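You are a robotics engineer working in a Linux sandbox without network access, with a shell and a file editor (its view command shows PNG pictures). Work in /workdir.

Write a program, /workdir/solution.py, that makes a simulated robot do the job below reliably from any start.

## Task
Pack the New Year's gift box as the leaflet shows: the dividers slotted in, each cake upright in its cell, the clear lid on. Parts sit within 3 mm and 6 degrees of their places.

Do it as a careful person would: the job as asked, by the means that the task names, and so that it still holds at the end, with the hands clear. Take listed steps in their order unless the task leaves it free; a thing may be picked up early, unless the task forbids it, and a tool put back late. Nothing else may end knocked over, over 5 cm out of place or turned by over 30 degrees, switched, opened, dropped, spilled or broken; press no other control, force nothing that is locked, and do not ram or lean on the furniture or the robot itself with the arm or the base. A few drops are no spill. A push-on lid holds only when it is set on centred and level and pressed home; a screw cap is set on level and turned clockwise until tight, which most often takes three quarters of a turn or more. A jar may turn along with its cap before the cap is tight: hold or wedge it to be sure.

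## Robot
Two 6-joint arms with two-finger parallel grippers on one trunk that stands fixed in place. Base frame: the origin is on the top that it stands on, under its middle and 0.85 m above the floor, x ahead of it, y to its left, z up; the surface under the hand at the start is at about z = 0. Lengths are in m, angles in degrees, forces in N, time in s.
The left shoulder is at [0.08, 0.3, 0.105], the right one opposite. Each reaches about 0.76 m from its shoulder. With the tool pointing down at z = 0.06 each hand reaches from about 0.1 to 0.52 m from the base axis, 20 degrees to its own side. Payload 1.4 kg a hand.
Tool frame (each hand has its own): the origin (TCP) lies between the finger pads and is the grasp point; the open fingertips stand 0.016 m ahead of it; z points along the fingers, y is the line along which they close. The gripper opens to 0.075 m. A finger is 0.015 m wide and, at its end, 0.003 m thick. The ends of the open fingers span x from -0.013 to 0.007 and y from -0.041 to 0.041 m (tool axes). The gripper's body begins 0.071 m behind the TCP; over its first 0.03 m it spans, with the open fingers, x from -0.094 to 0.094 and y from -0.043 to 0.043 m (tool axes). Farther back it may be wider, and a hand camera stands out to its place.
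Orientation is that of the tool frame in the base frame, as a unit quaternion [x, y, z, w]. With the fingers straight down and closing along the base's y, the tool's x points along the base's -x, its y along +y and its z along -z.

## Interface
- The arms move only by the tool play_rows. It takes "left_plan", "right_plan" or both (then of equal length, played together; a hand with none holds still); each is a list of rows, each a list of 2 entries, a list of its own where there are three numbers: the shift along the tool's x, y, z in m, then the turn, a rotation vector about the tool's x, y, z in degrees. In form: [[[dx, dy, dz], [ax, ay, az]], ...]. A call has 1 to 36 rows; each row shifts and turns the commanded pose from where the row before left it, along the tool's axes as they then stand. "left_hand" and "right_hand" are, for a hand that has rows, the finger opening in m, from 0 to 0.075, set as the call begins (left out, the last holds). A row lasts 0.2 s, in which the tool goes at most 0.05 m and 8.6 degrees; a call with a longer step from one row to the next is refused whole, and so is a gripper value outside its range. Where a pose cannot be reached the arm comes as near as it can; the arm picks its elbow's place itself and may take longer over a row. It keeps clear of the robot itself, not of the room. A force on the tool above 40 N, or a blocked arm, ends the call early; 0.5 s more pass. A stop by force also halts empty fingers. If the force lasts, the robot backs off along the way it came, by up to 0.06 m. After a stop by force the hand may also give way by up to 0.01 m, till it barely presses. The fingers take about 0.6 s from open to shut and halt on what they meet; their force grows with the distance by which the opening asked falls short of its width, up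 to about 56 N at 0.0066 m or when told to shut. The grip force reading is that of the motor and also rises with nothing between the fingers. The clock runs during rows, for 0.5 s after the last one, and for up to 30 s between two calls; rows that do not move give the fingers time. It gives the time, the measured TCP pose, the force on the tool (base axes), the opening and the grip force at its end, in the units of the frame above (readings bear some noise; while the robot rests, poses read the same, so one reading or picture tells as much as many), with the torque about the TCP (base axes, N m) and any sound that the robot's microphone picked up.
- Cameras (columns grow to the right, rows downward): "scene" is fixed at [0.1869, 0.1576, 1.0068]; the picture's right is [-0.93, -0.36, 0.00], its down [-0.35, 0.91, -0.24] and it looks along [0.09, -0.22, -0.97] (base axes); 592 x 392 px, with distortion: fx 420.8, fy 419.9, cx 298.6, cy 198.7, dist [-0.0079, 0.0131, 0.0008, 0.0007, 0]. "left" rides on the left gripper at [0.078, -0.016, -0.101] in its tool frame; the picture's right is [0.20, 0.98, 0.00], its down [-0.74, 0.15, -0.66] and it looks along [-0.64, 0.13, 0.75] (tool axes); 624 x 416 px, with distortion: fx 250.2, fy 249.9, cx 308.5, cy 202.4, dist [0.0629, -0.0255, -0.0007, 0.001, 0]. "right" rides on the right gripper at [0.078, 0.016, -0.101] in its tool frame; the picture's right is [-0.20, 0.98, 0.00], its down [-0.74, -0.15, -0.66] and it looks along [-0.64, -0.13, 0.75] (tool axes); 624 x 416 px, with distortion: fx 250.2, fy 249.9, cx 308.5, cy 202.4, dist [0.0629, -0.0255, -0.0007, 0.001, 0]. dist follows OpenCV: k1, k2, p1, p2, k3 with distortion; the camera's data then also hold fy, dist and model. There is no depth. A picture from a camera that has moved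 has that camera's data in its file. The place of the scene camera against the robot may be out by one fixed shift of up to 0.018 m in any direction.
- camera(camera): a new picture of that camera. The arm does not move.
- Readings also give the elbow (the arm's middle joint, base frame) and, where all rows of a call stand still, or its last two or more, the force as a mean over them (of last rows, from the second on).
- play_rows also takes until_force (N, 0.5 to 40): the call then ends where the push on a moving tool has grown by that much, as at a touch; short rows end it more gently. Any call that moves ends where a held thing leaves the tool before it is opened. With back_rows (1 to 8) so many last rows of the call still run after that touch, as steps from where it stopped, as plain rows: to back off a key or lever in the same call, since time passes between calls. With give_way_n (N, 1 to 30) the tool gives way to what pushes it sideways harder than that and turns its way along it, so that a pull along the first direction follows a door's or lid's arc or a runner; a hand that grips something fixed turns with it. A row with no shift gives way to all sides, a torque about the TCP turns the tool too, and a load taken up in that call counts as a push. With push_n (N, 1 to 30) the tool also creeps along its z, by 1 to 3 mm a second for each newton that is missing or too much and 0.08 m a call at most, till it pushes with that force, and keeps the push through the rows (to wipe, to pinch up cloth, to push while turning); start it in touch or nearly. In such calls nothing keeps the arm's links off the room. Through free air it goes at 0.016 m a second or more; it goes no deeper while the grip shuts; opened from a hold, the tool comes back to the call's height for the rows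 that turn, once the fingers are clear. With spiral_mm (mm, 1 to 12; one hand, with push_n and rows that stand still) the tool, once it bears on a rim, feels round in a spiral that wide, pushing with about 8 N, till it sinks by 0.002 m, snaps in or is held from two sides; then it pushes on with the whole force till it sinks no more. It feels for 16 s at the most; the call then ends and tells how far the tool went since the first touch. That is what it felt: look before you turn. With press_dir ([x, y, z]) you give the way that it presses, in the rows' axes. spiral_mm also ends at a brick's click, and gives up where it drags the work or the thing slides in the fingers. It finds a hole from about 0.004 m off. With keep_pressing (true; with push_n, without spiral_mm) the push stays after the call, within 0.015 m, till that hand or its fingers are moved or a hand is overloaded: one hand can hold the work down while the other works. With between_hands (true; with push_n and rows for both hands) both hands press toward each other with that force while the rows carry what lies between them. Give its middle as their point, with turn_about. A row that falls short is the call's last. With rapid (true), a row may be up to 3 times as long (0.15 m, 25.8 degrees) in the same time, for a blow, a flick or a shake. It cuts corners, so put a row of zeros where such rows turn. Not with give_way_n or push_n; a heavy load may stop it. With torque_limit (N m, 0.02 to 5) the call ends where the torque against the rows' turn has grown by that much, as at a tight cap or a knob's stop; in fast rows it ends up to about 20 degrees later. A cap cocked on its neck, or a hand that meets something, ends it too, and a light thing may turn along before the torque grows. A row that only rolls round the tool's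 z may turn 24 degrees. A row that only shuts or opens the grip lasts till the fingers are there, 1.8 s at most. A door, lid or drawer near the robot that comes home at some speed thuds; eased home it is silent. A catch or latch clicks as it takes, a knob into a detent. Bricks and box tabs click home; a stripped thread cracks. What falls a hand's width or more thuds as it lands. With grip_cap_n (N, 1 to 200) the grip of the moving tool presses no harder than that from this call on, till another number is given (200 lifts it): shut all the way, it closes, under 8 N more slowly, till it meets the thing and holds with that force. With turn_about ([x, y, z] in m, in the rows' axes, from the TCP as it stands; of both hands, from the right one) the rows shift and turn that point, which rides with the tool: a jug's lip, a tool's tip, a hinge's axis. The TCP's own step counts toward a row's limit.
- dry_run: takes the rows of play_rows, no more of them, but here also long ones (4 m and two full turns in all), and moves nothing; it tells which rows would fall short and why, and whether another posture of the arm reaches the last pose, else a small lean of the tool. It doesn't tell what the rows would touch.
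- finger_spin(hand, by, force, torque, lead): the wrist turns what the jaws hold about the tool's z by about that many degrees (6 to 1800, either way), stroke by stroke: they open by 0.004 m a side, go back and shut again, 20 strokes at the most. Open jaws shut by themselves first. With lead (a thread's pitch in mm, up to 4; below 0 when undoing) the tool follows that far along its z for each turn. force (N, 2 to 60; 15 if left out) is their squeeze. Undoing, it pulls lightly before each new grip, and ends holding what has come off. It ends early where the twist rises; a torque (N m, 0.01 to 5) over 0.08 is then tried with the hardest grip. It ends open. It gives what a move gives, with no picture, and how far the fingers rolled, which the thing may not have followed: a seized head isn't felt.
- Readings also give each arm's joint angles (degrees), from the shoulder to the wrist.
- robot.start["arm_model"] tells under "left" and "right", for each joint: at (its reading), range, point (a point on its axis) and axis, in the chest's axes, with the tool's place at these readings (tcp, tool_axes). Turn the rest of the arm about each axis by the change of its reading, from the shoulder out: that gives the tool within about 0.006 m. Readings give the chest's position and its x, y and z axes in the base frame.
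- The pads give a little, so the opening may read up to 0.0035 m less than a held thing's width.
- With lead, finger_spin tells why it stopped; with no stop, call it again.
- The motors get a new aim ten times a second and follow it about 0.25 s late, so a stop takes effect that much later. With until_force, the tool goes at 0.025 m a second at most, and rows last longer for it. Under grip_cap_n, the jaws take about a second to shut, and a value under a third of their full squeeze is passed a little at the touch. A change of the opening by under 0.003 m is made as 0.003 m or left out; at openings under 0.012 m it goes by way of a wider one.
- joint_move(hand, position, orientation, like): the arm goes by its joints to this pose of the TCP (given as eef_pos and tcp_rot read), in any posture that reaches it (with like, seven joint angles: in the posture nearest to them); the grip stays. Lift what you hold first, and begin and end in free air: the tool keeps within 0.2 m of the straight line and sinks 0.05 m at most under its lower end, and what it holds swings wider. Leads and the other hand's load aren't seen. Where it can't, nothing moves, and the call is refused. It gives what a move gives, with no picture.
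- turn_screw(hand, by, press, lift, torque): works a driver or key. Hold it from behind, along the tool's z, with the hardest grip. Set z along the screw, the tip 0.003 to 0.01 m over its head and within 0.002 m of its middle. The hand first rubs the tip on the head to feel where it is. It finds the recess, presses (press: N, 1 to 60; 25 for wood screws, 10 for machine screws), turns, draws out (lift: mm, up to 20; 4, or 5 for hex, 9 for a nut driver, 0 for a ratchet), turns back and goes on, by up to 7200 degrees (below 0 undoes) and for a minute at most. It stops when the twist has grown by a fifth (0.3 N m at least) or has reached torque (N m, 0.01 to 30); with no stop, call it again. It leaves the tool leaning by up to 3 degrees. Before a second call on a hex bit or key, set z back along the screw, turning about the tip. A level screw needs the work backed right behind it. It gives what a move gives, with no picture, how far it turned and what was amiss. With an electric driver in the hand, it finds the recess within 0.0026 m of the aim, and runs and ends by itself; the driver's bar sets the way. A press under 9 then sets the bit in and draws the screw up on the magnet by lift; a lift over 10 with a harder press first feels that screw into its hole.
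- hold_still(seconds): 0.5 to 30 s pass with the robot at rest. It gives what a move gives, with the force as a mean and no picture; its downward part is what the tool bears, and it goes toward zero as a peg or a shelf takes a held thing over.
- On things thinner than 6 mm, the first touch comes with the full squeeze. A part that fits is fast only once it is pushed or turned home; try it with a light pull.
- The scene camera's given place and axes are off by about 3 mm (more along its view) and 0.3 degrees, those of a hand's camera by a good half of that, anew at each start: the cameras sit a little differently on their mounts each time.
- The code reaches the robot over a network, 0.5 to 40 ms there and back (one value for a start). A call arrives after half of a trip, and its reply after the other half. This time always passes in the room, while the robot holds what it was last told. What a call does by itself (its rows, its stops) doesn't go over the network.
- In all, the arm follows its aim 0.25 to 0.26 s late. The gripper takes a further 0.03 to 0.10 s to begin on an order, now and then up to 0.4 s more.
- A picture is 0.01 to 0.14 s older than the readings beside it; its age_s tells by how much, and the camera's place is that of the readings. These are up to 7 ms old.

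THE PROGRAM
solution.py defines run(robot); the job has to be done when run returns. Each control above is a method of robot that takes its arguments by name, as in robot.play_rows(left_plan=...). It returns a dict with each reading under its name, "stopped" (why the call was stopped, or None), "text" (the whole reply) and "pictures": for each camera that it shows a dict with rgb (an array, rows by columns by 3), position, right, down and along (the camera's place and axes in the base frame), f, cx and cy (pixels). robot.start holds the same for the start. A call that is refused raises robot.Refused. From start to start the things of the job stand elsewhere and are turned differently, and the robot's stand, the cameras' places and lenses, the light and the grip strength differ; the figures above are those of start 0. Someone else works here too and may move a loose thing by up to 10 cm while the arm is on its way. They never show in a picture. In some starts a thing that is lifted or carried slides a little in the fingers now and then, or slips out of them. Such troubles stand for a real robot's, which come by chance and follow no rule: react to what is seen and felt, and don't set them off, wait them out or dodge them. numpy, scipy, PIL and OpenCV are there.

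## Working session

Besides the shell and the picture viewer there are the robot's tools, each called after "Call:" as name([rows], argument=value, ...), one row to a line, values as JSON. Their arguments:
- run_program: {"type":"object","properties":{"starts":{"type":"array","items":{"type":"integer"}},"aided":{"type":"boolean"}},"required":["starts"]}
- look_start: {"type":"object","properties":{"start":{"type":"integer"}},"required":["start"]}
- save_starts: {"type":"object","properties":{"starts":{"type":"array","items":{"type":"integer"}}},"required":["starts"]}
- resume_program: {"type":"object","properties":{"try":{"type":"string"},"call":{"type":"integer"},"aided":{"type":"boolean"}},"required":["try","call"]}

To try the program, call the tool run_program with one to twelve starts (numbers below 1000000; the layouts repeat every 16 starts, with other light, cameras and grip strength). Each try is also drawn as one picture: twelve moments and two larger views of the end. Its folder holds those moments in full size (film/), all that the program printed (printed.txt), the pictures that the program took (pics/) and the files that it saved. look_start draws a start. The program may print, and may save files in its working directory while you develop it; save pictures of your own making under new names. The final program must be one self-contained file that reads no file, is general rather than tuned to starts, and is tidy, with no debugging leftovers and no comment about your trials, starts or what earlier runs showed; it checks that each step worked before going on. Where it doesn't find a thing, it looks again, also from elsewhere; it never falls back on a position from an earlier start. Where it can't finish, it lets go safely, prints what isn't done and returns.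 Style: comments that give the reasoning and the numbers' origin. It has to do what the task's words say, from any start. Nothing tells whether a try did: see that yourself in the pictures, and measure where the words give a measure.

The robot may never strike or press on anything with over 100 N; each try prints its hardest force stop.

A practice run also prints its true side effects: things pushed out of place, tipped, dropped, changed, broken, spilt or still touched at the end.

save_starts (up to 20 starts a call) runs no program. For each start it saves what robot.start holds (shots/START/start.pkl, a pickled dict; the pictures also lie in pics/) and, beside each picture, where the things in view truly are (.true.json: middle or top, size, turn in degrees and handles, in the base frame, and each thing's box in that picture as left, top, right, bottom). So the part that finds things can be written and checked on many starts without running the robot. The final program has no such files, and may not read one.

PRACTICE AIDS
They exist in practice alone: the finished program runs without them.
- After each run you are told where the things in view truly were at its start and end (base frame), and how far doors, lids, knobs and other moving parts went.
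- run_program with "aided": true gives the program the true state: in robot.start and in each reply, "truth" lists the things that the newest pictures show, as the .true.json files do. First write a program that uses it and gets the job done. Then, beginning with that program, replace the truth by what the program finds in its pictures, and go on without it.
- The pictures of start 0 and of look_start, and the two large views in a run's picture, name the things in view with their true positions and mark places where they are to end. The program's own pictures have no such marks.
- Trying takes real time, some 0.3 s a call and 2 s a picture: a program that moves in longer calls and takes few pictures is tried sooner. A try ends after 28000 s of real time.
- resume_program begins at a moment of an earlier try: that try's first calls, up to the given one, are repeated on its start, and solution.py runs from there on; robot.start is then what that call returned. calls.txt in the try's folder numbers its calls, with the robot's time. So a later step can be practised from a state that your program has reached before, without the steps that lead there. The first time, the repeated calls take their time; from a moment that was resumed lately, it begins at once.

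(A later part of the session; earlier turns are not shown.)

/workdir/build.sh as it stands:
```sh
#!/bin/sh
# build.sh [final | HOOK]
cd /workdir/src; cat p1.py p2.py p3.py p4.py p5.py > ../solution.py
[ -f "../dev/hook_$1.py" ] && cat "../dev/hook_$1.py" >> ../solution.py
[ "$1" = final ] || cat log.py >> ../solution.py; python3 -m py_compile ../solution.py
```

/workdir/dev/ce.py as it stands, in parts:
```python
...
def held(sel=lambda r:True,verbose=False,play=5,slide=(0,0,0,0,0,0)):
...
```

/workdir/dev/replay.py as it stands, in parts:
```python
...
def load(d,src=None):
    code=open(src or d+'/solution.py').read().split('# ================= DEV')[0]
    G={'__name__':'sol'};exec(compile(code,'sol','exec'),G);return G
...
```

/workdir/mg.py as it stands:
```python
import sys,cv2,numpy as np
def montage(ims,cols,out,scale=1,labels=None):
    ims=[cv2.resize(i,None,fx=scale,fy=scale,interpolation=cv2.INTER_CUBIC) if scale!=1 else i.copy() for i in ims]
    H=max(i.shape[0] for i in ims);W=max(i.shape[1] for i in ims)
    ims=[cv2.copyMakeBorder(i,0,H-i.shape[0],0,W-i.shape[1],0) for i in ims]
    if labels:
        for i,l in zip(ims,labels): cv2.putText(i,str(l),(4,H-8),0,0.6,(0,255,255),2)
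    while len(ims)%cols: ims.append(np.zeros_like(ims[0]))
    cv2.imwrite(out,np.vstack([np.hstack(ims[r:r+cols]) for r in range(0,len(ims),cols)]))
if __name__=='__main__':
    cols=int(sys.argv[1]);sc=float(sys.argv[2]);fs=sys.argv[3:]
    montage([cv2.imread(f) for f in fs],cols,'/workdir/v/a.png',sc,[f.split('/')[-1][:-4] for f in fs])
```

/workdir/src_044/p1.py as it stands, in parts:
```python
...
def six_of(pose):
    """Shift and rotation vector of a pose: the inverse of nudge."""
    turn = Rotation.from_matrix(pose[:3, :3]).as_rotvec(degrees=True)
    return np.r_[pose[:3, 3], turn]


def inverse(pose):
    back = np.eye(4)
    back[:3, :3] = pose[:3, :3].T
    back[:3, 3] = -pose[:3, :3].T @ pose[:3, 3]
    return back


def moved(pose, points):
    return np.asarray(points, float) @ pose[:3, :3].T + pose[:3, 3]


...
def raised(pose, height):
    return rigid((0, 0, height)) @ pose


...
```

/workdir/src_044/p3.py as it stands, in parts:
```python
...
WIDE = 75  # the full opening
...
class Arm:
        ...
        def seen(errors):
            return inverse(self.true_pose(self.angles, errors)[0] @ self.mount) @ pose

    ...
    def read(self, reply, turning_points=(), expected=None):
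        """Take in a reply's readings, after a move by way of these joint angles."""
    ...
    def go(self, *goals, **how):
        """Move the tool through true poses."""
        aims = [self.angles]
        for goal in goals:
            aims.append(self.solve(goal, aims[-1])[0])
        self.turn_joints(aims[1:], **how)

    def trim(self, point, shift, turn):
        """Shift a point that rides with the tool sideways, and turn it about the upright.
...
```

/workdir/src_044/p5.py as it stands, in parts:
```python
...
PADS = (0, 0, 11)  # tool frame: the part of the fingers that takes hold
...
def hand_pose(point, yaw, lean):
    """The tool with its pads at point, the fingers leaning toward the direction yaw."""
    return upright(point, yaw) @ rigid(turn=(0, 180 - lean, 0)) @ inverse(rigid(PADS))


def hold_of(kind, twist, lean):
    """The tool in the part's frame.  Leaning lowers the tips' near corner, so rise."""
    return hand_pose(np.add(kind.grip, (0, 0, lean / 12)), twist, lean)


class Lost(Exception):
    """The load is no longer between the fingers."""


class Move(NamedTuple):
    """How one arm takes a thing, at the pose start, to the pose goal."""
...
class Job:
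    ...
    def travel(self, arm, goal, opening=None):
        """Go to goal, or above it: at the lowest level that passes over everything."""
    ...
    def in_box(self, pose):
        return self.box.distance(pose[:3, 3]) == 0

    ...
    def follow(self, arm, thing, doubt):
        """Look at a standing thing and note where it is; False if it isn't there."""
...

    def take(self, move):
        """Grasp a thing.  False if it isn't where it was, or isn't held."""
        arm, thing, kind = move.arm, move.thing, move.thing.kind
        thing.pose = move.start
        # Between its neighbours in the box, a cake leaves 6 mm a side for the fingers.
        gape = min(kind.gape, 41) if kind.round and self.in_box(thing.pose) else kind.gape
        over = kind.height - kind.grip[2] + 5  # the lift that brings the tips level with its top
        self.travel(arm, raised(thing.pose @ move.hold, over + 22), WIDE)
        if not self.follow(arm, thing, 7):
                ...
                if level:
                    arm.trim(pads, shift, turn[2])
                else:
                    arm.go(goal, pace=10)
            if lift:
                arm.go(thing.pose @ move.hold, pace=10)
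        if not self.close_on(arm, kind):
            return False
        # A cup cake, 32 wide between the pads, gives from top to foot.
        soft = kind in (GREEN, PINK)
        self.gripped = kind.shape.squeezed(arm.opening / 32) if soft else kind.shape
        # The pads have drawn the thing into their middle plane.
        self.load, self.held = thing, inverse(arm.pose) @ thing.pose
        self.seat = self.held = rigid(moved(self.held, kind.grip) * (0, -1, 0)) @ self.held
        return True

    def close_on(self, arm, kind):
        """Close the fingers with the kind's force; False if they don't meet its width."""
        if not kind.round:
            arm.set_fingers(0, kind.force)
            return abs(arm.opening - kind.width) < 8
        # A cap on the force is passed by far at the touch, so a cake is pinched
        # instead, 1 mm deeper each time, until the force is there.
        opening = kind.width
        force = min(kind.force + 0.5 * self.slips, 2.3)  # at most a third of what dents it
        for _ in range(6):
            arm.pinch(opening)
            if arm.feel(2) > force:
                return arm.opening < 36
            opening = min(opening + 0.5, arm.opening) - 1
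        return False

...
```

```bash
cd /workdir && python3 - <<'EOF'
s=open('src/p5.py').read()
old=s[s.index("def hold_of"):s.index("class Lost")]
new='''def hold_of(kind, twist, lean):
    """The tool in the part's frame.

    Leaning lowers the tips' near corner, so rise.  On a cake, also bring that
    corner to its middle, or the slanting ends would squeeze it out ahead.
    """
    return hand_pose(np.add(kind.grip, (kind.round * lean / 7, 0, lean / 12)), twist, lean)


'''
s=s.replace(old,new)
old=s[s.index("    def take(self, move):"):s.index("        # A cup cake, 32 wide")]
new='''    def approach(self, move, lift, ease, **how):
        """Bring the open fingers to lift above their hold; False if the thing isn't seen."""
        arm, thing = move.arm, move.thing
        arm.go(raised(thing.pose @ move.hold, lift), **how)
        for attempt in range(6):
            if not self.follow(arm, thing, 2):
                return False
            goal = raised(thing.pose @ move.hold, lift)
            pads = moved(arm.pose, PADS)
            shift = moved(goal, PADS) - pads
            turn = six_of(goal @ inverse(arm.pose))[3:]
            # The tips take only 5 to 8 mm of a thing, so too deep is better than too high.
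            *aside, deep = shift / (ease + attempt / 12)
            level = -1.3 < deep < 1.9 and abs(turn[:2]).max() < 2.5
            if level and np.linalg.norm(aside) < 1.8 and abs(turn[2]) < 2:
                break
            if level:
                arm.trim(pads, shift, turn[2])
            else:
                arm.go(goal, pace=10)
        return True

    def take(self, move):
        """Grasp a thing.  False if it isn't where it was, or isn't held."""
        arm, thing, kind = move.arm, move.thing, move.thing.kind
        thing.pose = move.start
        # Between its neighbours in the box, a cake leaves 6 mm a side for the fingers.
        gape = min(kind.gape, 41) if kind.round and self.in_box(thing.pose) else kind.gape
        over = kind.height - kind.grip[2] + 5  # the lift that brings the tips level with its top
        self.travel(arm, raised(thing.pose @ move.hold, over + 22), WIDE)
        if not (self.follow(arm, thing, 7)
                and self.approach(move, over + 6, 1.8, pace=15, opening=gape)
                and self.approach(move, 0, 1, pace=10)
                and self.close_on(arm, kind)):
            return False
'''
s=s.replace(old,new)
s=s.replace("""        force = min(kind.force + 0.5 * self.slips, 2.3)  # at most a third of what dents it""","""        force = min(kind.force + 0.4 * self.slips, 2)  # the last mm may add 3 N to it""")
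open('src/p5.py','w').write(s)
EOF
./build.sh; awk 'length>100' src/p?.py
```

```text
(no output)
```

Call:
run_program(starts=[1083,301,302,303,304,305,306,307], aided=true)

```text
start 1083: the program ran to its end; ended at 657 s after 487 calls; force stops 0; side effects: none; picture: runs/047_start1083/film.png
truly, at the start (base frame, m): long divider middle [0.47, -0.089, 0.025], turned -87.0 degrees; short divider middle [0.438, -0.091, 0.025], turned -87.0 degrees; short divider middle [0.406, -0.093, 0.025], turned -87.0 degrees; short divider middle [0.374, -0.095, 0.025], turned -87.0 degrees; green tea cake middle [0.24, 0.173, 0.03], turned 3.0 degrees; canele middle [0.364, 0.244, 0.03], turned 3.0 degrees; strawberry cake middle [0.522, -0.121, 0.03], turned 3.0 degrees; canele middle [0.3, 0.24, 0.03], turned 3.0 degrees; canele middle [0.368, 0.181, 0.03], turned 3.0 degrees; strawberry cake middle [0.236, 0.236, 0.03], turned 3.0 degrees; canele middle [0.304, 0.177, 0.03], turned 3.0 degrees; green tea cake middle [0.517, -0.042, 0.03], turned 3.0 degrees; gift box lid middle [0.478, 0.151, 0.044], turned -87.0 degrees; shop scale tare button middle [0.369, 0.38, 0.064], slid to -0.0 (shut 0.0, open 0.002); rusk pouch middle [0.373, -0.296, 0.011], turned -89.0 degrees; rusk pouch middle [0.38, -0.41, 0.011], turned -84.0 degrees
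truly, at the end (base frame, m): long divider middle [0.288, -0.086, 0.03], turned -87.0 degrees; short divider middle [0.291, -0.13, 0.03], turned -177.0 degrees; short divider middle [0.288, -0.087, 0.03], turned -177.0 degrees; short divider middle [0.285, -0.043, 0.03], turned -177.0 degrees; green tea cake middle [0.305, -0.018, 0.035], turned -11.0 degrees; canele middle [0.267, -0.11, 0.035], turned -75.0 degrees; strawberry cake middle [0.31, -0.108, 0.035], turned 21.0 degrees; canele middle [0.261, -0.021, 0.035], turned -41.0 degrees; canele middle [0.315, -0.151, 0.035], turned -36.0 degrees; strawberry cake middle [0.265, -0.066, 0.035], turned -61.0 degrees; canele middle [0.308, -0.063, 0.035], turned -25.0 degrees; green tea cake middle [0.269, -0.154, 0.035], turned 10.0 degrees; gift box lid middle [0.289, -0.086, 0.049], turned -86.0 degrees; shop scale tare button middle [0.369, 0.38, 0.064], slid to -0.0 (shut 0.0, open 0.002); rusk pouch middle [0.38, -0.41, 0.011], turned -84.0 degrees; rusk pouch middle [0.373, -0.296, 0.011], turned -89.0 degrees
truly, parts that move: shop scale tare button slides from 0 (shut) to 2 (open) mm: -0 at the start, -0 to -0 on the way, -0 at the end; ticket drawer slides from 0 (shut) to 360 (open) mm: 0 at the start, 0 to 0 on the way, 0 at the end
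445 take no 12

start 301: the program ran to its end; ended at 565 s after 470 calls; force stops 0; side effects: none; picture: runs/047_start301/film.png
truly, at the start (base frame, m): long divider middle [0.442, -0.18, 0.025], turned -97.0 degrees; short divider middle [0.41, -0.176, 0.025], turned -97.0 degrees; short divider middle [0.379, -0.172, 0.025], turned -97.0 degrees; short divider middle [0.347, -0.168, 0.025], turned -97.0 degrees; green tea cake middle [0.264, 0.121, 0.03], turned -7.0 degrees; canele middle [0.399, 0.167, 0.03], turned -7.0 degrees; strawberry cake middle [0.487, -0.221, 0.03], turned -7.0 degrees; canele middle [0.336, 0.176, 0.03], turned -7.0 degrees; canele middle [0.391, 0.105, 0.03], turned -7.0 degrees; strawberry cake middle [0.272, 0.184, 0.03], turned -7.0 degrees; canele middle [0.328, 0.113, 0.03], turned -7.0 degrees; green tea cake middle [0.497, -0.141, 0.03], turned -7.0 degrees; gift box lid middle [0.494, 0.056, 0.044], turned -97.0 degrees; shop scale tare button middle [0.43, 0.301, 0.064], slid to -0.0 (shut 0.0, open 0.002); rusk pouch middle [0.309, -0.365, 0.011], turned -99.0 degrees; shop scale middle [0.58, 0.342, 0.21], turned -97.0 degrees
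truly, at the end (base frame, m): long divider middle [0.264, -0.144, 0.03], turned -97.0 degrees; short divider middle [0.258, -0.187, 0.03], turned 173.0 degrees; short divider middle [0.264, -0.143, 0.03], turned 173.0 degrees; short divider middle [0.269, -0.1, 0.03], turned 173.0 degrees; green tea cake middle [0.294, -0.08, 0.035], turned -25.0 degrees; canele middle [0.241, -0.16, 0.035], turned -77.0 degrees; strawberry cake middle [0.284, -0.167, 0.035], turned 12.0 degrees; canele middle [0.252, -0.075, 0.035], turned -46.0 degrees; canele middle [0.279, -0.211, 0.035], turned -34.0 degrees; strawberry cake middle [0.246, -0.119, 0.035], turned -45.0 degrees; canele middle [0.288, -0.123, 0.035], turned -34.0 degrees; green tea cake middle [0.235, -0.206, 0.035], turned 0.0 degrees; gift box lid middle [0.265, -0.144, 0.049], turned -97.0 degrees; rusk pouch middle [0.309, -0.365, 0.011], turned -99.0 degrees; rusk pouch middle [0.295, -0.478, 0.011], turned -94.0 degrees; shop scale tare button middle [0.43, 0.301, 0.064], slid to -0.0 (shut 0.0, open 0.002)
truly, parts that move: shop scale tare button slides from 0 (shut) to 2 (open) mm: -0 at the start, -0 to -0 on the way, -0 at the end; ticket drawer slides from 0 (shut) to 360 (open) mm: 0 at the start, 0 to 0 on the way, 0 at the end

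start 302: the program ran to its end; ended at 558 s after 468 calls; force stops 0; side effects: none; picture: runs/047_start302/film.png
truly, at the start (base frame, m): long divider middle [0.471, -0.063, 0.025], turned -83.0 degrees; short divider middle [0.439, -0.067, 0.025], turned -83.0 degrees; short divider middle [0.407, -0.071, 0.025], turned -83.0 degrees; short divider middle [0.375, -0.074, 0.025], turned -83.0 degrees; green tea cake middle [0.227, 0.187, 0.03], turned 7.0 degrees; canele middle [0.347, 0.264, 0.03], turned 7.0 degrees; strawberry cake middle [0.524, -0.092, 0.03], turned 7.0 degrees; canele middle [0.283, 0.256, 0.03], turned 7.0 degrees; canele middle [0.354, 0.201, 0.03], turned 7.0 degrees; strawberry cake middle [0.22, 0.249, 0.03], turned 7.0 degrees; canele middle [0.29, 0.194, 0.03], turned 7.0 degrees; green tea cake middle [0.515, -0.013, 0.03], turned 7.0 degrees; gift box lid middle [0.465, 0.178, 0.044], turned -83.0 degrees; rusk pouch middle [0.385, -0.275, 0.011], turned -85.0 degrees; shop scale tare button middle [0.345, 0.4, 0.064], slid to -0.0 (shut 0.0, open 0.002); rusk pouch middle [0.398, -0.388, 0.011], turned -80.0 degrees
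truly, at the end (base frame, m): long divider middle [0.289, -0.07, 0.03], turned -83.0 degrees; short divider middle [0.294, -0.114, 0.03], turned 6.0 degrees; short divider middle [0.289, -0.07, 0.03], turned -173.0 degrees; short divider middle [0.284, -0.027, 0.03], turned -174.0 degrees; green tea cake middle [0.303, -0.002, 0.035], turned -9.0 degrees; canele middle [0.27, -0.094, 0.035], turned -47.0 degrees; strawberry cake middle [0.315, -0.088, 0.035], turned 23.0 degrees; canele middle [0.259, -0.006, 0.035], turned -40.0 degrees; canele middle [0.319, -0.133, 0.035], turned -35.0 degrees; strawberry cake middle [0.265, -0.05, 0.035], turned -61.0 degrees; canele middle [0.309, -0.045, 0.035], turned -23.0 degrees; green tea cake middle [0.276, -0.138, 0.035], turned 12.0 degrees; gift box lid middle [0.29, -0.07, 0.049], turned -83.0 degrees; shop scale tare button middle [0.345, 0.4, 0.064], slid to -0.0 (shut 0.0, open 0.002); rusk pouch middle [0.398, -0.388, 0.011], turned -80.0 degrees; rusk pouch middle [0.385, -0.275, 0.011], turned -85.0 degrees
truly, parts that move: shop scale tare button slides from 0 (shut) to 2 (open) mm: -0 at the start, -0 to -0 on the way, -0 at the end

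start 303: the program ran to its end; ended at 527 s after 431 calls; force stops 0; side effects: none; picture: runs/047_start303/film.png
truly, at the start (base frame, m): long divider middle [0.476, -0.084, 0.025], turned -86.0 degrees; short divider middle [0.444, -0.087, 0.025], turned -86.0 degrees; short divider middle [0.412, -0.089, 0.025], turned -86.0 degrees; short divider middle [0.38, -0.092, 0.025], turned -86.0 degrees; green tea cake middle [0.241, 0.174, 0.03], turned 4.0 degrees; canele middle [0.363, 0.247, 0.03], turned 4.0 degrees; strawberry cake middle [0.528, -0.115, 0.03], turned 4.0 degrees; canele middle [0.3, 0.242, 0.03], turned 4.0 degrees; canele middle [0.368, 0.184, 0.03], turned 4.0 degrees; strawberry cake middle [0.236, 0.237, 0.03], turned 4.0 degrees; canele middle [0.304, 0.179, 0.03], turned 4.0 degrees; green tea cake middle [0.522, -0.035, 0.03], turned 4.0 degrees; gift box lid middle [0.479, 0.157, 0.044], turned -86.0 degrees; shop scale tare button middle [0.366, 0.384, 0.064], slid to -0.0 (shut 0.0, open 0.002); rusk pouch middle [0.383, -0.292, 0.011], turned -88.0 degrees; rusk pouch middle [0.392, -0.406, 0.011], turned -83.0 degrees
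truly, at the end (base frame, m): long divider middle [0.294, -0.085, 0.03], turned -86.0 degrees; short divider middle [0.297, -0.128, 0.03], turned -175.0 degrees; short divider middle [0.293, -0.085, 0.03], turned -175.0 degrees; short divider middle [0.29, -0.041, 0.03], turned -175.0 degrees; green tea cake middle [0.31, -0.016, 0.035], turned -13.0 degrees; canele middle [0.267, -0.019, 0.035], turned -30.0 degrees; strawberry cake middle [0.317, -0.105, 0.035], turned 21.0 degrees; canele middle [0.274, -0.108, 0.035], turned -45.0 degrees; canele middle [0.32, -0.148, 0.035], turned -34.0 degrees; strawberry cake middle [0.269, -0.064, 0.035], turned -61.0 degrees; canele middle [0.313, -0.06, 0.035], turned -24.0 degrees; green tea cake middle [0.278, -0.152, 0.035], turned 10.0 degrees; gift box lid middle [0.294, -0.084, 0.049], turned -86.0 degrees; rusk pouch middle [0.392, -0.406, 0.011], turned -83.0 degrees; rusk pouch middle [0.383, -0.292, 0.011], turned -88.0 degrees; shop scale middle [0.504, 0.455, 0.21], turned -86.0 degrees
truly, parts that move: shop scale tare button slides from 0 (shut) to 2 (open) mm: -0 at the start, -0 to -0 on the way, -0 at the end

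start 304: the program ran to its end; ended at 591 s after 491 calls; force stops 0; side effects: none; picture: runs/047_start304/film.png
truly, at the start (base frame, m): long divider middle [0.434, -0.23, 0.025], turned -101.0 degrees; short divider middle [0.403, -0.224, 0.025], turned -101.0 degrees; short divider middle [0.371, -0.218, 0.025], turned -101.0 degrees; short divider middle [0.34, -0.211, 0.025], turned -101.0 degrees; green tea cake middle [0.278, 0.082, 0.03], turned -11.0 degrees; canele middle [0.416, 0.119, 0.03], turned -11.0 degrees; strawberry cake middle [0.476, -0.274, 0.03], turned -11.0 degrees; canele middle [0.353, 0.132, 0.03], turned -11.0 degrees; canele middle [0.404, 0.057, 0.03], turned -11.0 degrees; strawberry cake middle [0.29, 0.144, 0.03], turned -11.0 degrees; canele middle [0.341, 0.07, 0.03], turned -11.0 degrees; green tea cake middle [0.492, -0.196, 0.03], turned -11.0 degrees; gift box lid middle [0.503, 0.001, 0.044], turned -101.0 degrees; shop scale tare button middle [0.456, 0.25, 0.064], slid to -0.0 (shut 0.0, open 0.002); rusk pouch middle [0.288, -0.405, 0.011], turned -103.0 degrees; gift box middle [0.261, -0.18, 0.025], turned -101.0 degrees
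truly, at the end (base frame, m): long divider middle [0.259, -0.182, 0.03], turned -101.0 degrees; short divider middle [0.25, -0.225, 0.03], turned 169.0 degrees; short divider middle [0.259, -0.181, 0.03], turned 169.0 degrees; short divider middle [0.267, -0.138, 0.03], turned 169.0 degrees; green tea cake middle [0.294, -0.121, 0.035], turned -35.0 degrees; canele middle [0.234, -0.198, 0.035], turned -55.0 degrees; strawberry cake middle [0.276, -0.208, 0.035], turned 11.0 degrees; canele middle [0.251, -0.112, 0.035], turned -46.0 degrees; canele middle [0.268, -0.25, 0.035], turned -69.0 degrees; strawberry cake middle [0.242, -0.155, 0.035], turned -35.0 degrees; canele middle [0.285, -0.163, 0.035], turned -31.0 degrees; green tea cake middle [0.224, -0.242, 0.035], turned -29.0 degrees; gift box lid middle [0.259, -0.181, 0.049], turned -101.0 degrees; rusk pouch middle [0.288, -0.405, 0.011], turned -103.0 degrees; rusk pouch middle [0.266, -0.518, 0.011], turned -98.0 degrees; gift box middle [0.259, -0.181, 0.025], turned -101.0 degrees
truly, parts that move: shop scale tare button slides from 0 (shut) to 2 (open) mm: -0 at the start, -0 to -0 on the way, -0 at the end; sample drawer slides from 0 (shut) to 360 (open) mm: 0 at the start, 0 to 0 on the way, 0 at the end
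382 sits no 10

start 305: the program ran to its end; ended at 529 s after 429 calls; force stops 0; side effects: none; picture: runs/047_start305/film.png
truly, at the start (base frame, m): long divider middle [0.441, -0.178, 0.025], turned -96.0 degrees; short divider middle [0.409, -0.175, 0.025], turned -96.0 degrees; short divider middle [0.377, -0.171, 0.025], turned -96.0 degrees; short divider middle [0.345, -0.168, 0.025], turned -96.0 degrees; green tea cake middle [0.257, 0.119, 0.03], turned -6.0 degrees; canele middle [0.391, 0.168, 0.03], turned -6.0 degrees; strawberry cake middle [0.487, -0.218, 0.03], turned -6.0 degrees; canele middle [0.327, 0.175, 0.03], turned -6.0 degrees; canele middle [0.384, 0.105, 0.03], turned -6.0 degrees; strawberry cake middle [0.263, 0.181, 0.03], turned -6.0 degrees; canele middle [0.321, 0.112, 0.03], turned -6.0 degrees; green tea cake middle [0.495, -0.139, 0.03], turned -6.0 degrees; gift box lid middle [0.488, 0.058, 0.044], turned -96.0 degrees; shop scale tare button middle [0.418, 0.302, 0.064], slid to -0.0 (shut 0.0, open 0.002); rusk pouch middle [0.311, -0.366, 0.011], turned -98.0 degrees; shop scale middle [0.568, 0.346, 0.21], turned -96.0 degrees
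truly, at the end (base frame, m): long divider middle [0.262, -0.145, 0.03], turned -96.0 degrees; short divider middle [0.257, -0.189, 0.03], turned 174.0 degrees; short divider middle [0.262, -0.146, 0.03], turned 174.0 degrees; short divider middle [0.266, -0.102, 0.03], turned 174.0 degrees; green tea cake middle [0.291, -0.083, 0.035], turned -22.0 degrees; canele middle [0.24, -0.165, 0.035], turned -78.0 degrees; strawberry cake middle [0.282, -0.168, 0.035], turned 15.0 degrees; canele middle [0.248, -0.078, 0.035], turned -45.0 degrees; canele middle [0.277, -0.213, 0.035], turned -36.0 degrees; strawberry cake middle [0.243, -0.12, 0.035], turned -44.0 degrees; canele middle [0.285, -0.126, 0.035], turned -27.0 degrees; green tea cake middle [0.233, -0.209, 0.035], turned -23.0 degrees; gift box lid middle [0.262, -0.145, 0.049], turned -96.0 degrees; rusk pouch middle [0.311, -0.366, 0.011], turned -98.0 degrees; rusk pouch middle [0.299, -0.48, 0.011], turned -93.0 degrees; shop scale tare button middle [0.418, 0.302, 0.064], slid to -0.0 (shut 0.0, open 0.002)
truly, parts that move: shop scale tare button slides from 0 (shut) to 2 (open) mm: -0 at the start, -0 to -0 on the way, -0 at the end

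start 306: the program ran to its end; ended at 549 s after 442 calls; force stops 0; side effects: none; picture: runs/047_start306/film.png
truly, at the start (base frame, m): long divider middle [0.45, -0.169, 0.025], turned -95.0 degrees; short divider middle [0.418, -0.167, 0.025], turned -95.0 degrees; short divider middle [0.387, -0.164, 0.025], turned -95.0 degrees; short divider middle [0.355, -0.161, 0.025], turned -95.0 degrees; green tea cake middle [0.261, 0.124, 0.03], turned -5.0 degrees; canele middle [0.394, 0.176, 0.03], turned -5.0 degrees; strawberry cake middle [0.497, -0.208, 0.03], turned -5.0 degrees; canele middle [0.33, 0.181, 0.03], turned -5.0 degrees; canele middle [0.388, 0.113, 0.03], turned -5.0 degrees; strawberry cake middle [0.266, 0.187, 0.03], turned -5.0 degrees; canele middle [0.325, 0.119, 0.03], turned -5.0 degrees; green tea cake middle [0.504, -0.129, 0.03], turned -5.0 degrees; gift box lid middle [0.493, 0.068, 0.044], turned -95.0 degrees; shop scale tare button middle [0.419, 0.31, 0.064], slid to -0.0 (shut 0.0, open 0.002); rusk pouch middle [0.325, -0.359, 0.011], turned -97.0 degrees; shop scale middle [0.567, 0.358, 0.21], turned -95.0 degrees
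truly, at the end (base frame, m): long divider middle [0.271, -0.14, 0.03], turned -95.0 degrees; short divider middle [0.267, -0.183, 0.03], turned 175.0 degrees; short divider middle [0.271, -0.14, 0.03], turned 175.0 degrees; short divider middle [0.275, -0.096, 0.03], turned 175.0 degrees; green tea cake middle [0.298, -0.074, 0.035], turned -22.0 degrees; canele middle [0.248, -0.159, 0.035], turned -78.0 degrees; strawberry cake middle [0.29, -0.163, 0.035], turned 15.0 degrees; canele middle [0.256, -0.072, 0.035], turned -44.0 degrees; canele middle [0.287, -0.206, 0.035], turned -34.0 degrees; strawberry cake middle [0.251, -0.115, 0.035], turned -41.0 degrees; canele middle [0.295, -0.121, 0.035], turned -31.0 degrees; green tea cake middle [0.243, -0.203, 0.035], turned -22.0 degrees; gift box lid middle [0.272, -0.139, 0.049], turned -95.0 degrees; rusk pouch middle [0.325, -0.359, 0.011], turned -97.0 degrees; rusk pouch middle [0.315, -0.474, 0.011], turned -92.0 degrees; shop scale tare button middle [0.419, 0.31, 0.064], slid to -0.0 (shut 0.0, open 0.002)
truly, parts that move: shop scale tare button slides from 0 (shut) to 2 (open) mm: -0 at the start, -0 to -0 on the way, -0 at the end

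start 307: the program ran to its end; ended at 555 s after 467 calls; force stops 0; side effects: none; picture: runs/047_start307/film.png
truly, at the start (base frame, m): long divider middle [0.449, -0.171, 0.025], turned -95.0 degrees; short divider middle [0.417, -0.168, 0.025], turned -95.0 degrees; short divider middle [0.385, -0.165, 0.025], turned -95.0 degrees; short divider middle [0.353, -0.163, 0.025], turned -95.0 degrees; green tea cake middle [0.259, 0.123, 0.03], turned -5.0 degrees; canele middle [0.392, 0.174, 0.03], turned -5.0 degrees; strawberry cake middle [0.495, -0.21, 0.03], turned -5.0 degrees; canele middle [0.328, 0.18, 0.03], turned -5.0 degrees; canele middle [0.387, 0.111, 0.03], turned -5.0 degrees; strawberry cake middle [0.265, 0.185, 0.03], turned -5.0 degrees; canele middle [0.323, 0.117, 0.03], turned -5.0 degrees; green tea cake middle [0.502, -0.13, 0.03], turned -5.0 degrees; gift box lid middle [0.491, 0.066, 0.044], turned -95.0 degrees; shop scale tare button middle [0.417, 0.309, 0.064], slid to -0.0 (shut 0.0, open 0.002); rusk pouch middle [0.323, -0.361, 0.011], turned -97.0 degrees; shop scale middle [0.565, 0.356, 0.21], turned -95.0 degrees
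truly, at the end (base frame, m): long divider middle [0.27, -0.142, 0.03], turned -95.0 degrees; short divider middle [0.265, -0.185, 0.03], turned 175.0 degrees; short divider middle [0.269, -0.142, 0.03], turned 175.0 degrees; short divider middle [0.273, -0.098, 0.03], turned 175.0 degrees; green tea cake middle [0.298, -0.079, 0.035], turned -22.0 degrees; canele middle [0.247, -0.161, 0.035], turned -77.0 degrees; strawberry cake middle [0.29, -0.165, 0.035], turned 15.0 degrees; canele middle [0.254, -0.073, 0.035], turned -43.0 degrees; canele middle [0.286, -0.209, 0.035], turned -33.0 degrees; strawberry cake middle [0.25, -0.116, 0.035], turned -66.0 degrees; canele middle [0.292, -0.121, 0.035], turned -24.0 degrees; green tea cake middle [0.242, -0.205, 0.035], turned -23.0 degrees; gift box lid middle [0.27, -0.14, 0.049], turned -95.0 degrees; rusk pouch middle [0.323, -0.361, 0.011], turned -97.0 degrees; rusk pouch middle [0.313, -0.475, 0.011], turned -92.0 degrees; shop scale tare button middle [0.417, 0.309, 0.064], slid to -0.0 (shut 0.0, open 0.002)
truly, parts that move: shop scale tare button slides from 0 (shut) to 2 (open) mm: -0 at the start, -0 to -0 on the way, -0 at the end; ticket drawer slides from 0 (shut) to 360 (open) mm: 0 at the start, 0 to 0 on the way, 0 at the end
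32 slot_in no 0
```

```bash
cd /workdir && python3 dev/check.py 047; python3 dev/grips.py 047; cat dev/check.py; python3 dev/replay.py 047_start304 358 415 | cut -c1-170 | grep -v fingers; python3 dev/replay.py 047_start1083 440 450 | cut -c1-170
```

```text
047_start1083 487 OK  l0.0 s1.2 s1.0 s0.7 g1.8 g1.1 s1.6 s0.8 c0.8 c1.6 c1.6 c0.9 L1.0
047_start301 470 OK  l1.0 s0.8 s0.0 s0.7 g0.2 g0.9 s1.0 s1.3 c1.0 c1.2 c1.8 c2.6 L1.4
047_start302 468 OK  l0.0 s0.8 s0.0 s0.5 g0.3 g0.8 s1.9 s1.0 c1.0 c0.2 c1.2 c0.5 L1.0
047_start303 431 OK  l1.0 s1.3 s1.4 s0.1 g1.5 g1.5 s0.8 s1.6 c1.5 c0.6 c0.8 c0.7 L0.0
047_start304 491 OK  l1.0 s0.4 s0.0 s1.0 g1.0 g0.9 s1.3 s0.4 c0.6 c0.0 c1.0 c0.9 L0.0
047_start305 429 OK  l0.0 s1.0 s1.0 s0.5 g1.4 g0.7 s1.3 s1.0 c1.3 c0.1 c1.4 c2.2 L0.0
047_start306 442 OK  l0.0 s0.2 s0.0 s0.8 g2.3 g0.9 s1.3 s1.2 c1.0 c1.7 c1.2 c1.3 L1.4
047_start307 467 OK  l1.0 s1.2 s1.4 s1.2 g1.9 g0.4 s0.2 s1.2 c1.8 c0.4 c0.4 c0.8 L1.0
g 16 pinches 1.19 open [29.4 30.  30.3 31.  31.1] held [1.  1.2 1.8 2.  2.6] max 3.0 lost 0
s 16 pinches 1.44 open [29.6 29.6 30.2 30.6 31. ] held [1.2 1.3 1.7 2.  2.3] max 3.3 lost 0
c 33 pinches 2.05 open [28.7 28.9 37.  37.5 37.6] held [0.  0.  0.  3.1 3.8] max 4.6 lost 0
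"""check.py PREFIX... : final offsets in the box frame, from the truth of aided runs"""
import pickle,glob,sys,numpy as np
SL={'long divider':[(0,0,30,90)],'short divider':[(0,y,30,0) for y in(44,0,-44)],'green tea cake':[(22,66,35,None),(-22,-66,35,None)],
'strawberry cake':[(22,-22,35,None),(-22,22,35,None)],'canele':[(22,22,35,None),(22,-66,35,None),(-22,66,35,None),(-22,-22,35,None)],'gift box lid':[(0,0,49,90)]}
def check(T,c,yaw):
    a=np.radians(yaw);R=np.array([[np.cos(a),np.sin(a)],[-np.sin(a),np.cos(a)]]);out=[];ok=True
    for n,S in SL.items():
        for x,y,z,w in S:
            C=[(R@(1000*np.array(t['centre'][:2])-c)-(x,y),t) for t in T if t['name']==n]
            if not C: out.append(n[0]+'?');ok=False;continue
            d,t=min(C,key=lambda e:np.linalg.norm(e[0]));m=np.linalg.norm(d);dz=1000*t['centre'][2]-z
            dw=0 if w is None else (t['yaw']-yaw-w+90)%180-90
            bad=m>3 or abs(dz)>1.5 or abs(dw)>5 or t.get('tilt',0)>5;ok&=not bad
            out.append('%s%.1f'%('L' if 'lid' in n else n[0],m)+('!(%.0f,%.0f,%s)'%(dz,dw,t.get('tilt')) if bad else ''))
    return ('OK  ' if ok else 'BAD ')+' '.join(out)
if __name__=='__main__':
  for f in sorted(sum([glob.glob(f'/workdir/runs/{a}*/log.pkl') for a in sys.argv[1:]],[])):
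    s,log=pickle.load(open(f,'rb'))
    R=[r for n,k,r in log if isinstance(r,dict)]
    b=[t for r in R for t in r.get('truth',[]) if t['name']=='gift box']
    if not b: print(f,'no truth');continue
    print(f[14:-8],len(log),check(R[-1]['truth'],1000*np.array(b[-1]['centre'][:2]),b[-1]['yaw']+90))
361 > put right 
362 go r z85 miss [-0.4 0.1 -0.3 -0 -0.1 -0 ]
363 load True box [92.7 324.6 29.3 0.4 0.1 62.5] held [23 0.5 38.9] T [94.1 322.9 26 ] tilt 0 0/0 60/71 61/72
364 go r z112 miss [-2.6 0.1 -0.7 0 -0.5 0 ]
365 > set_in right 
365 > aim right 
366 load True box [-24.6 -26.5 56.2 -0.9 0.8 20.1] held [22.9 -0.1 38.2] T [-23.5 -26 56 ] tilt 1 91/102 47/54 46/54
367 go r z95 miss [-0.2 0.1 -1.9 -0.6 -0.5 -0.1]
368 load True box [-22.6 -21.2 40.4 1 -0.9 20 ] held [22.8 0.2 38.3] T [-21.5 -20.5 39 ] tilt 2 104/111 41/52 46/52
369 go r z77 miss [0.6 -0.2 -0.1 -0.1 -0.2 0 ]
370 load True box [-21.9 -22.1 21 0.3 0 19.6] held [22.8 0.4 38.2] T [-20.1 -22.2 20 ] tilt 1 101/106 36/54 36/52
371 go r z63 miss [0.6 0.2 0.6 -0.2 0.1 0.1]
371 > aim right 
372 load True box [-21 -20.8 6.8 -0 -0.4 19.5] held [21.7 0.8 38.6] T [-20.3 -21.3 5 ] tilt 1 100/106 18/32 19/32
374 load True box [-22 -22.2 6.1 -0.4 -0.1 19.6] held [21.6 0.8 38.6] T [-22.1 -22.6 5 ] tilt 1 96/105 19/31 21/34
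377 go r z91 miss [1 -0.7 0.9 0.2 0.4 -0 ]
377 > sits right 
378 thing True [-23.4 -24.1 5 0 0 19.6] T [-22.9 -23.8 5 ] tilt 0 111/117 36/51
379 go r z109 miss [0.5 -0.1 0.4 -0 -0.1 0 ]
380 thing True [-23.5 -24 5.1 0 0 19.6] T [-22.9 -23.8 5 ] tilt 0 95/106 36/56
381 go r z129 miss [0.8 -0.2 0.6 0 0 -0.1]
382 thing True [-23.1 -23.8 5.1 0 0 19.6] T [-22.9 -23.8 5 ] tilt 0 88/106 36/58
382 < sits False
382 > survey canele 
382 > park right
383 > park left
384 > calibrate right
387 thing True [-22.3 -23.6 5.1 0 0 44.4] T [-22.9 -23.8 5 ] tilt 0 112/115 54/57
388 go r z76 miss [0 -0.7 0.6 0.3 -0.4 -0.2]
389 thing True [-22.5 -23.8 5.2 0 0 44.4] T [-22.9 -23.8 5 ] tilt 0 116/119 57/68
390 go r z60 miss [-0.7 -0.3 0.8 0.2 -0.1 -0.2]
391 thing True [-22.3 -23.4 5.1 0 0 44.4] T [-22.9 -23.8 5 ] tilt 0 114/117 48/55
391 > close_on right canele
395 > put right 
396 go r z102 miss [1.2 0.1 -0.7 -0 0.1 -0.1]
397 load True box [-22.4 -24.8 47.2 0.2 -0.1 44.4] held [1.3 0.2 44.1] T [-22.7 -24.8 48 ] tilt 0 119/124 35/44 38/47
398 go r z111 miss [0.4 -0.2 -1.7 0.1 -0.2 0.1]
399 > set_in right 
399 > aim right 
400 load True box [-20.8 -19.4 55.5 0 -0.4 44.9] held [1.3 0.1 43.9] T [-20.7 -19.3 56 ] tilt 0 122/126 33/42 36/43
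401 go r z94 miss [-2.4 0.3 0.4 -0.1 -0.3 -0.2]
402 load True box [-20.1 -19.5 38.5 0 -0.4 44.8] held [1.2 0.3 44.1] T [-19.5 -20.1 39 ] tilt 0 120/124 31/42 30/42
404 load True box [-20.8 -22.2 39.1 -0.2 0.2 44.7] held [1.2 0.3 44 ] T [-21.1 -22.4 39 ] tilt 1 120/123 35/43 33/43
405 go r z76 miss [-0.8 0.4 2 -0.1 0.2 -0.3]
406 load True box [-21.5 -21.3 19.1 -0.2 0.1 44.7] held [1.2 0.2 44 ] T [-21.3 -21.5 20 ] tilt 0 116/118 25/43 31/50
407 go r z62 miss [-0.1 0.1 1 0.1 -0.1 -0.1]
407 > aim right 
408 load True box [-21.9 -21.9 5.5 -0.1 0.2 44.7] held [1.7 0.2 44 ] T [-21.3 -21.5 6 ] tilt 0 112/128 31/39 29/36
411 go r z91 miss [0.8 -0 0.1 0 0.1 0 ]
411 > sits right 
412 thing True [-21.6 -22 5.3 0 0 44.7] T [-21.3 -21.5 5 ] tilt 0 121/125 71/76
412 > step green tea cake 
412 > survey green tea cake 
412 > park right
413 go r z115 miss [0.2 0.1 -1.3 -0 -0.3 -0 ]
414 > park left
415 > calibrate right
441 > calibrate left
441 > park right
445 thing False [202.1 226 -0 0 0 0.1] T [145.1 208.7 0 ] tilt 0 86/149 138/150 43/44 25/130
445 < take False
447 fingers (83.80000000000001,) 74.8 0.0
448 go l z147 miss [-2.3 1.1 -1.3 -0.1 -0.2 0 ]
448 > survey lid 
448 > calibrate right
448 > park left
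```

```bash
cd /workdir && cat > dev/bias.py <<'EOF'
import pickle,glob,sys,numpy as np
sys.path.insert(0,'dev');from check import SL
np.set_printoptions(precision=2,suppress=True)
D={}
for f in sorted(sum([glob.glob(f'/workdir/runs/{a}*/log.pkl') for a in sys.argv[1:]],[])):
    s,log=pickle.load(open(f,'rb'))
    R=[r for n,k,r in log if isinstance(r,dict)]
    b=[t for r in R for t in r.get('truth',[]) if t['name']=='gift box']
    if not b: continue
    c=1000*np.array(b[-1]['centre'][:2]);a=np.radians(b[-1]['yaw']+90);M=np.array([[np.cos(a),np.sin(a)],[-np.sin(a),np.cos(a)]])
    for n,S in SL.items():
        for x,y,z,w in S:
            C=[M@(1000*np.array(t['centre'][:2])-c)-(x,y) for t in R[-1]['truth'] if t['name']==n]
            if C:
                d=min(C,key=np.linalg.norm)
                if np.linalg.norm(d)<8: D.setdefault((n,x,y),[]).append(d)
for k,v in D.items():
    v=np.array(v);print(k,len(v),'mean',v.mean(0),'sd',v.std(0),'max %.1f'%np.linalg.norm(v,axis=1).max())
EOF
python3 dev/bias.py 032 033 034 044 047; echo; python3 dev/bias.py 047; python3 dev/replay.py 047_start301 0 999 | grep -A4 "> sits" | grep thing | cut -c1-150
```

```text
('long divider', 0, 0) 39 mean [ 0.04 -0.31] sd [0.35 0.47] max 1.4
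('short divider', 0, 44) 39 mean [-0.19 -0.29] sd [0.53 0.47] max 1.3
('short divider', 0, 0) 39 mean [-0.23 -0.32] sd [0.53 0.46] max 1.4
('short divider', 0, -44) 39 mean [-0.28 -0.15] sd [0.45 0.35] max 1.2
('green tea cake', 22, 66) 39 mean [0.02 0.38] sd [0.72 0.85] max 2.3
('green tea cake', -22, -66) 39 mean [0.22 0.06] sd [0.93 0.57] max 2.5
('strawberry cake', 22, -22) 39 mean [ 0.08 -0.13] sd [0.73 0.75] max 2.3
('strawberry cake', -22, 22) 39 mean [-0.11  0.31] sd [0.71 0.77] max 2.5
('canele', 22, 22) 39 mean [-0.4   0.08] sd [0.98 0.8 ] max 2.5
('canele', 22, -66) 39 mean [0.19 0.01] sd [0.69 0.84] max 2.2
('canele', -22, 66) 39 mean [0.12 0.18] sd [1.   0.95] max 2.3
('canele', -22, -22) 39 mean [ 0.69 -0.03] sd [0.73 0.87] max 2.6
('gift box lid', 0, 0) 38 mean [0.18 0.08] sd [0.79 0.93] max 2.2

('long divider', 0, 0) 8 mean [ 0.04 -0.5 ] sd [0.08 0.5 ] max 1.0
('short divider', 0, 44) 8 mean [-0.4  -0.62] sd [0.42 0.36] max 1.3
('short divider', 0, 0) 8 mean [-0.24 -0.5 ] sd [0.44 0.5 ] max 1.4
('short divider', 0, -44) 8 mean [-0.32 -0.19] sd [0.48 0.45] max 1.2
('green tea cake', 22, 66) 8 mean [-0.2   0.04] sd [0.83 1.18] max 2.3
('green tea cake', -22, -66) 8 mean [ 0.11 -0.28] sd [0.72 0.52] max 1.5
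('strawberry cake', 22, -22) 8 mean [-0.03  0.06] sd [0.87 0.9 ] max 1.9
('strawberry cake', -22, 22) 8 mean [0.12 0.34] sd [0.75 0.72] max 1.6
('canele', 22, 22) 8 mean [-0.56  0.06] sd [0.85 0.61] max 1.8
('canele', 22, -66) 8 mean [0.24 0.17] sd [0.69 0.61] max 1.7
('canele', -22, 66) 8 mean [0.4 0.3] sd [1.   0.54] max 1.8
('canele', -22, -22) 8 mean [0.76 0.36] sd [0.69 0.94] max 2.6
('gift box lid', 0, 0) 8 mean [0.49 0.13] sd [0.52 0.59] max 1.4
38 thing True [0.3 -0.5 5.1 0 0 90 ] T [0.1 -1 5 ] tilt 0 156/192 64/71
68 thing True [-1.2 43.3 5 0 0 -0.2] T [-1.3 43.2 5 ] tilt 0 226/238 30/65
98 thing True [-0.3 -0.7 5 0 0 0.1] T [-1 -0.1 5 ] tilt 0 203/208 32/57
128 thing True [-0.7 -44.4 5 0 0 0 ] T [-0.6 -44.4 5 ] tilt 0 175/182 30/55
165 thing True [21.9 65.6 5.1 0 0 -51.7] T [22.1 66.2 5 ] tilt 0 150/171 37/52
202 thing True [22 22.1 5.2 0 0 -55.1] T [21.4 22.8 5 ] tilt 0 111/125 36/45
241 thing True [22.4 -21.3 4.9 0 0 36.7] T [22.8 -21.4 5 ] tilt 0 128/140 45/50
278 thing True [22 -65.8 5 0 0 28.4] T [23.2 -65.7 5 ] tilt 0 78/89 40/49
316 thing True [-21.5 66.6 5.3 0 0 -56.1] T [-20.2 66 5 ] tilt 0 116/121 31/41
354 thing True [-21.2 21.5 5.2 0 0 -59.1] T [-20.8 21.6 5 ] tilt 0 114/119 38/43
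389 thing True [-21.3 -20.5 5 0 0 -62 ] T [-21.7 -19.8 5 ] tilt 0 71/81 26/30
425 thing True [-21.4 -65.9 5.1 0 0 33.6] T [-21.1 -66.1 5 ] tilt 0 86/86 53/59
468 thing True [0.8 -1.2 4.8 0 0 -0.1] T [1.1 -0.9 5 ] tilt 0 41/57 57/65
```

```bash
cd /workdir && sed -n 1,95p src/p2.py; python3 -m pyflakes --version 2>/dev/null; python3 -m ruff --version 2>/dev/null
```

```text
# ---------------------------------------------------------------- pictures

# Colours in the plane of (R - G, G - B) / brightness, read off the pictures:
# the hue, the distances from it at which the likeness starts to fall and is
# gone, and the saturation without glare.
COLOURS = {
    "box": (-4, 12, 22, 0.20),
    "ribbon": (-2, 10, 20, 0.55),
    "gold": (68, 14, 24, 0.18),
    "green": (114, 14, 28, 0.24),
    "pink": (-15, 5, 14, 0.17),
    "brown": (20, 10, 20, 0.12),
}
GREY = 0.02  # the saturation that grain alone gives


class Picture:
    """One camera picture, with its lens and the camera's reported pose."""

    def __init__(self, data):
        rgb = np.array(data["rgb"], np.float32)
        # Tray, counter and gripper are grey: they give the camera's colour cast.
        high, low = rgb.max(2), rgb.min(2)
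        grey = rgb[(high - low < 0.25 * high) & (low > 30) & (high < 240)]
        if len(grey):
            rgb /= np.median(grey / grey.mean(1, keepdims=True), 0)
        self.rgb = rgb
        self.rows, self.columns = rgb.shape[:2]
        red, green, blue = cv2.GaussianBlur(rgb, (0, 0), 0.7).transpose(2, 0, 1)
        total = red + green + blue + 30  # the 30 calms the grain of dark parts
        self.hue = np.degrees(np.arctan2(green - blue, red - green))
        self.saturation = np.hypot(red - green, green - blue) / total
        self.light = np.log(rgb.max(2) + 15)
        self.focal = np.array([data["f"], data.get("fy", data["f"])])
        self.centre = np.array([data["cx"], data["cy"]])
        self.distortion = np.array(data.get("dist", np.zeros(5)))
        axes = np.array([data["right"], data["down"], data["along"]]).T
        self.pose = rigid(1000 * np.array(data["position"]),
                          Rotation.from_matrix(axes).as_rotvec(degrees=True))
        self.hidden = np.zeros(rgb.shape[:2], np.uint8)
        self.likenesses = {}

    def likeness(self, colour):
        """For each pixel, from 0 to 1, how much it has this colour."""
        if colour not in self.likenesses:
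            hue, near, far, full = COLOURS[colour]
            by_hue = (far - abs(wrapped(self.hue - hue))) / (far - near)
            by_saturation = (self.saturation - GREY) / (full - GREY)
            likeness = by_hue.clip(0, 1) * by_saturation.clip(0, 1)
            if colour == "brown":
                # Where gold borders on red, their mix makes a thin brown line.
                likeness = cv2.morphologyEx(likeness, cv2.MORPH_OPEN, np.ones((3, 3)))
            self.likenesses[colour] = likeness
        return self.likenesses[colour]

    def project(self, points):
        """Pixels of points that are given in the camera's frame."""
        depth = np.maximum(points[..., 2], 10)
        x, y = points[..., 0] / depth, points[..., 1] / depth
        k1, k2, p1, p2, k3 = self.distortion
        r2 = np.minimum(x * x + y * y, 2.6)  # the lens model ends at the corners
        radial = 1 + r2 * (k1 + r2 * (k2 + r2 * k3))
        bent = [x * radial + 2 * p1 * x * y + p2 * (r2 + 2 * x * x),
                y * radial + 2 * p2 * x * y + p1 * (r2 + 2 * y * y)]
        return np.stack(bent, -1) * self.focal + self.centre

    def normals(self, points, tangents):
        """Pixels of points on edges, and the edges' unit normals there."""
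        pixels = self.project(points)
        along = self.project(points + 0.1 * tangents) - pixels
        along /= np.linalg.norm(along, axis=1, keepdims=True) + 1e-12
        return pixels, np.c_[along[:, 1], -along[:, 0]]

    def covering(self, pieces, margin=2):
        """A mask of what convex pieces (camera frame) cover, margin px wider."""
        mask = np.zeros_like(self.hidden)
        for piece in pieces:
            pixels = self.project(piece).clip(-3000, 3000).round().astype(np.int32)
            cv2.fillConvexPoly(mask, cv2.convexHull(pixels), 1)
        return cv2.dilate(mask, np.ones((2 * margin + 1,) * 2, np.uint8))

    def shows(self, pixels, hidden):
        """Which pixels lie in the picture and outside the mask hidden."""
        u, v = pixels.round().astype(int).T
        inside = (u > 3) & (u < self.columns - 4) & (v > 3) & (v < self.rows - 4)
        inside[inside] = hidden[v[inside], u[inside]] == 0
        return inside

    def find_edges(self, field, pixels, normals, span, least):
        """Seek along each normal, within span px, an edge at which field falls.

        Returns the places, and whether it falls by more than least there.
        """
        steps = np.arange(-span - 4, span + 4.01, 0.5)
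        lines = pixels[:, None] + normals[:, None] * steps[:, None]
```

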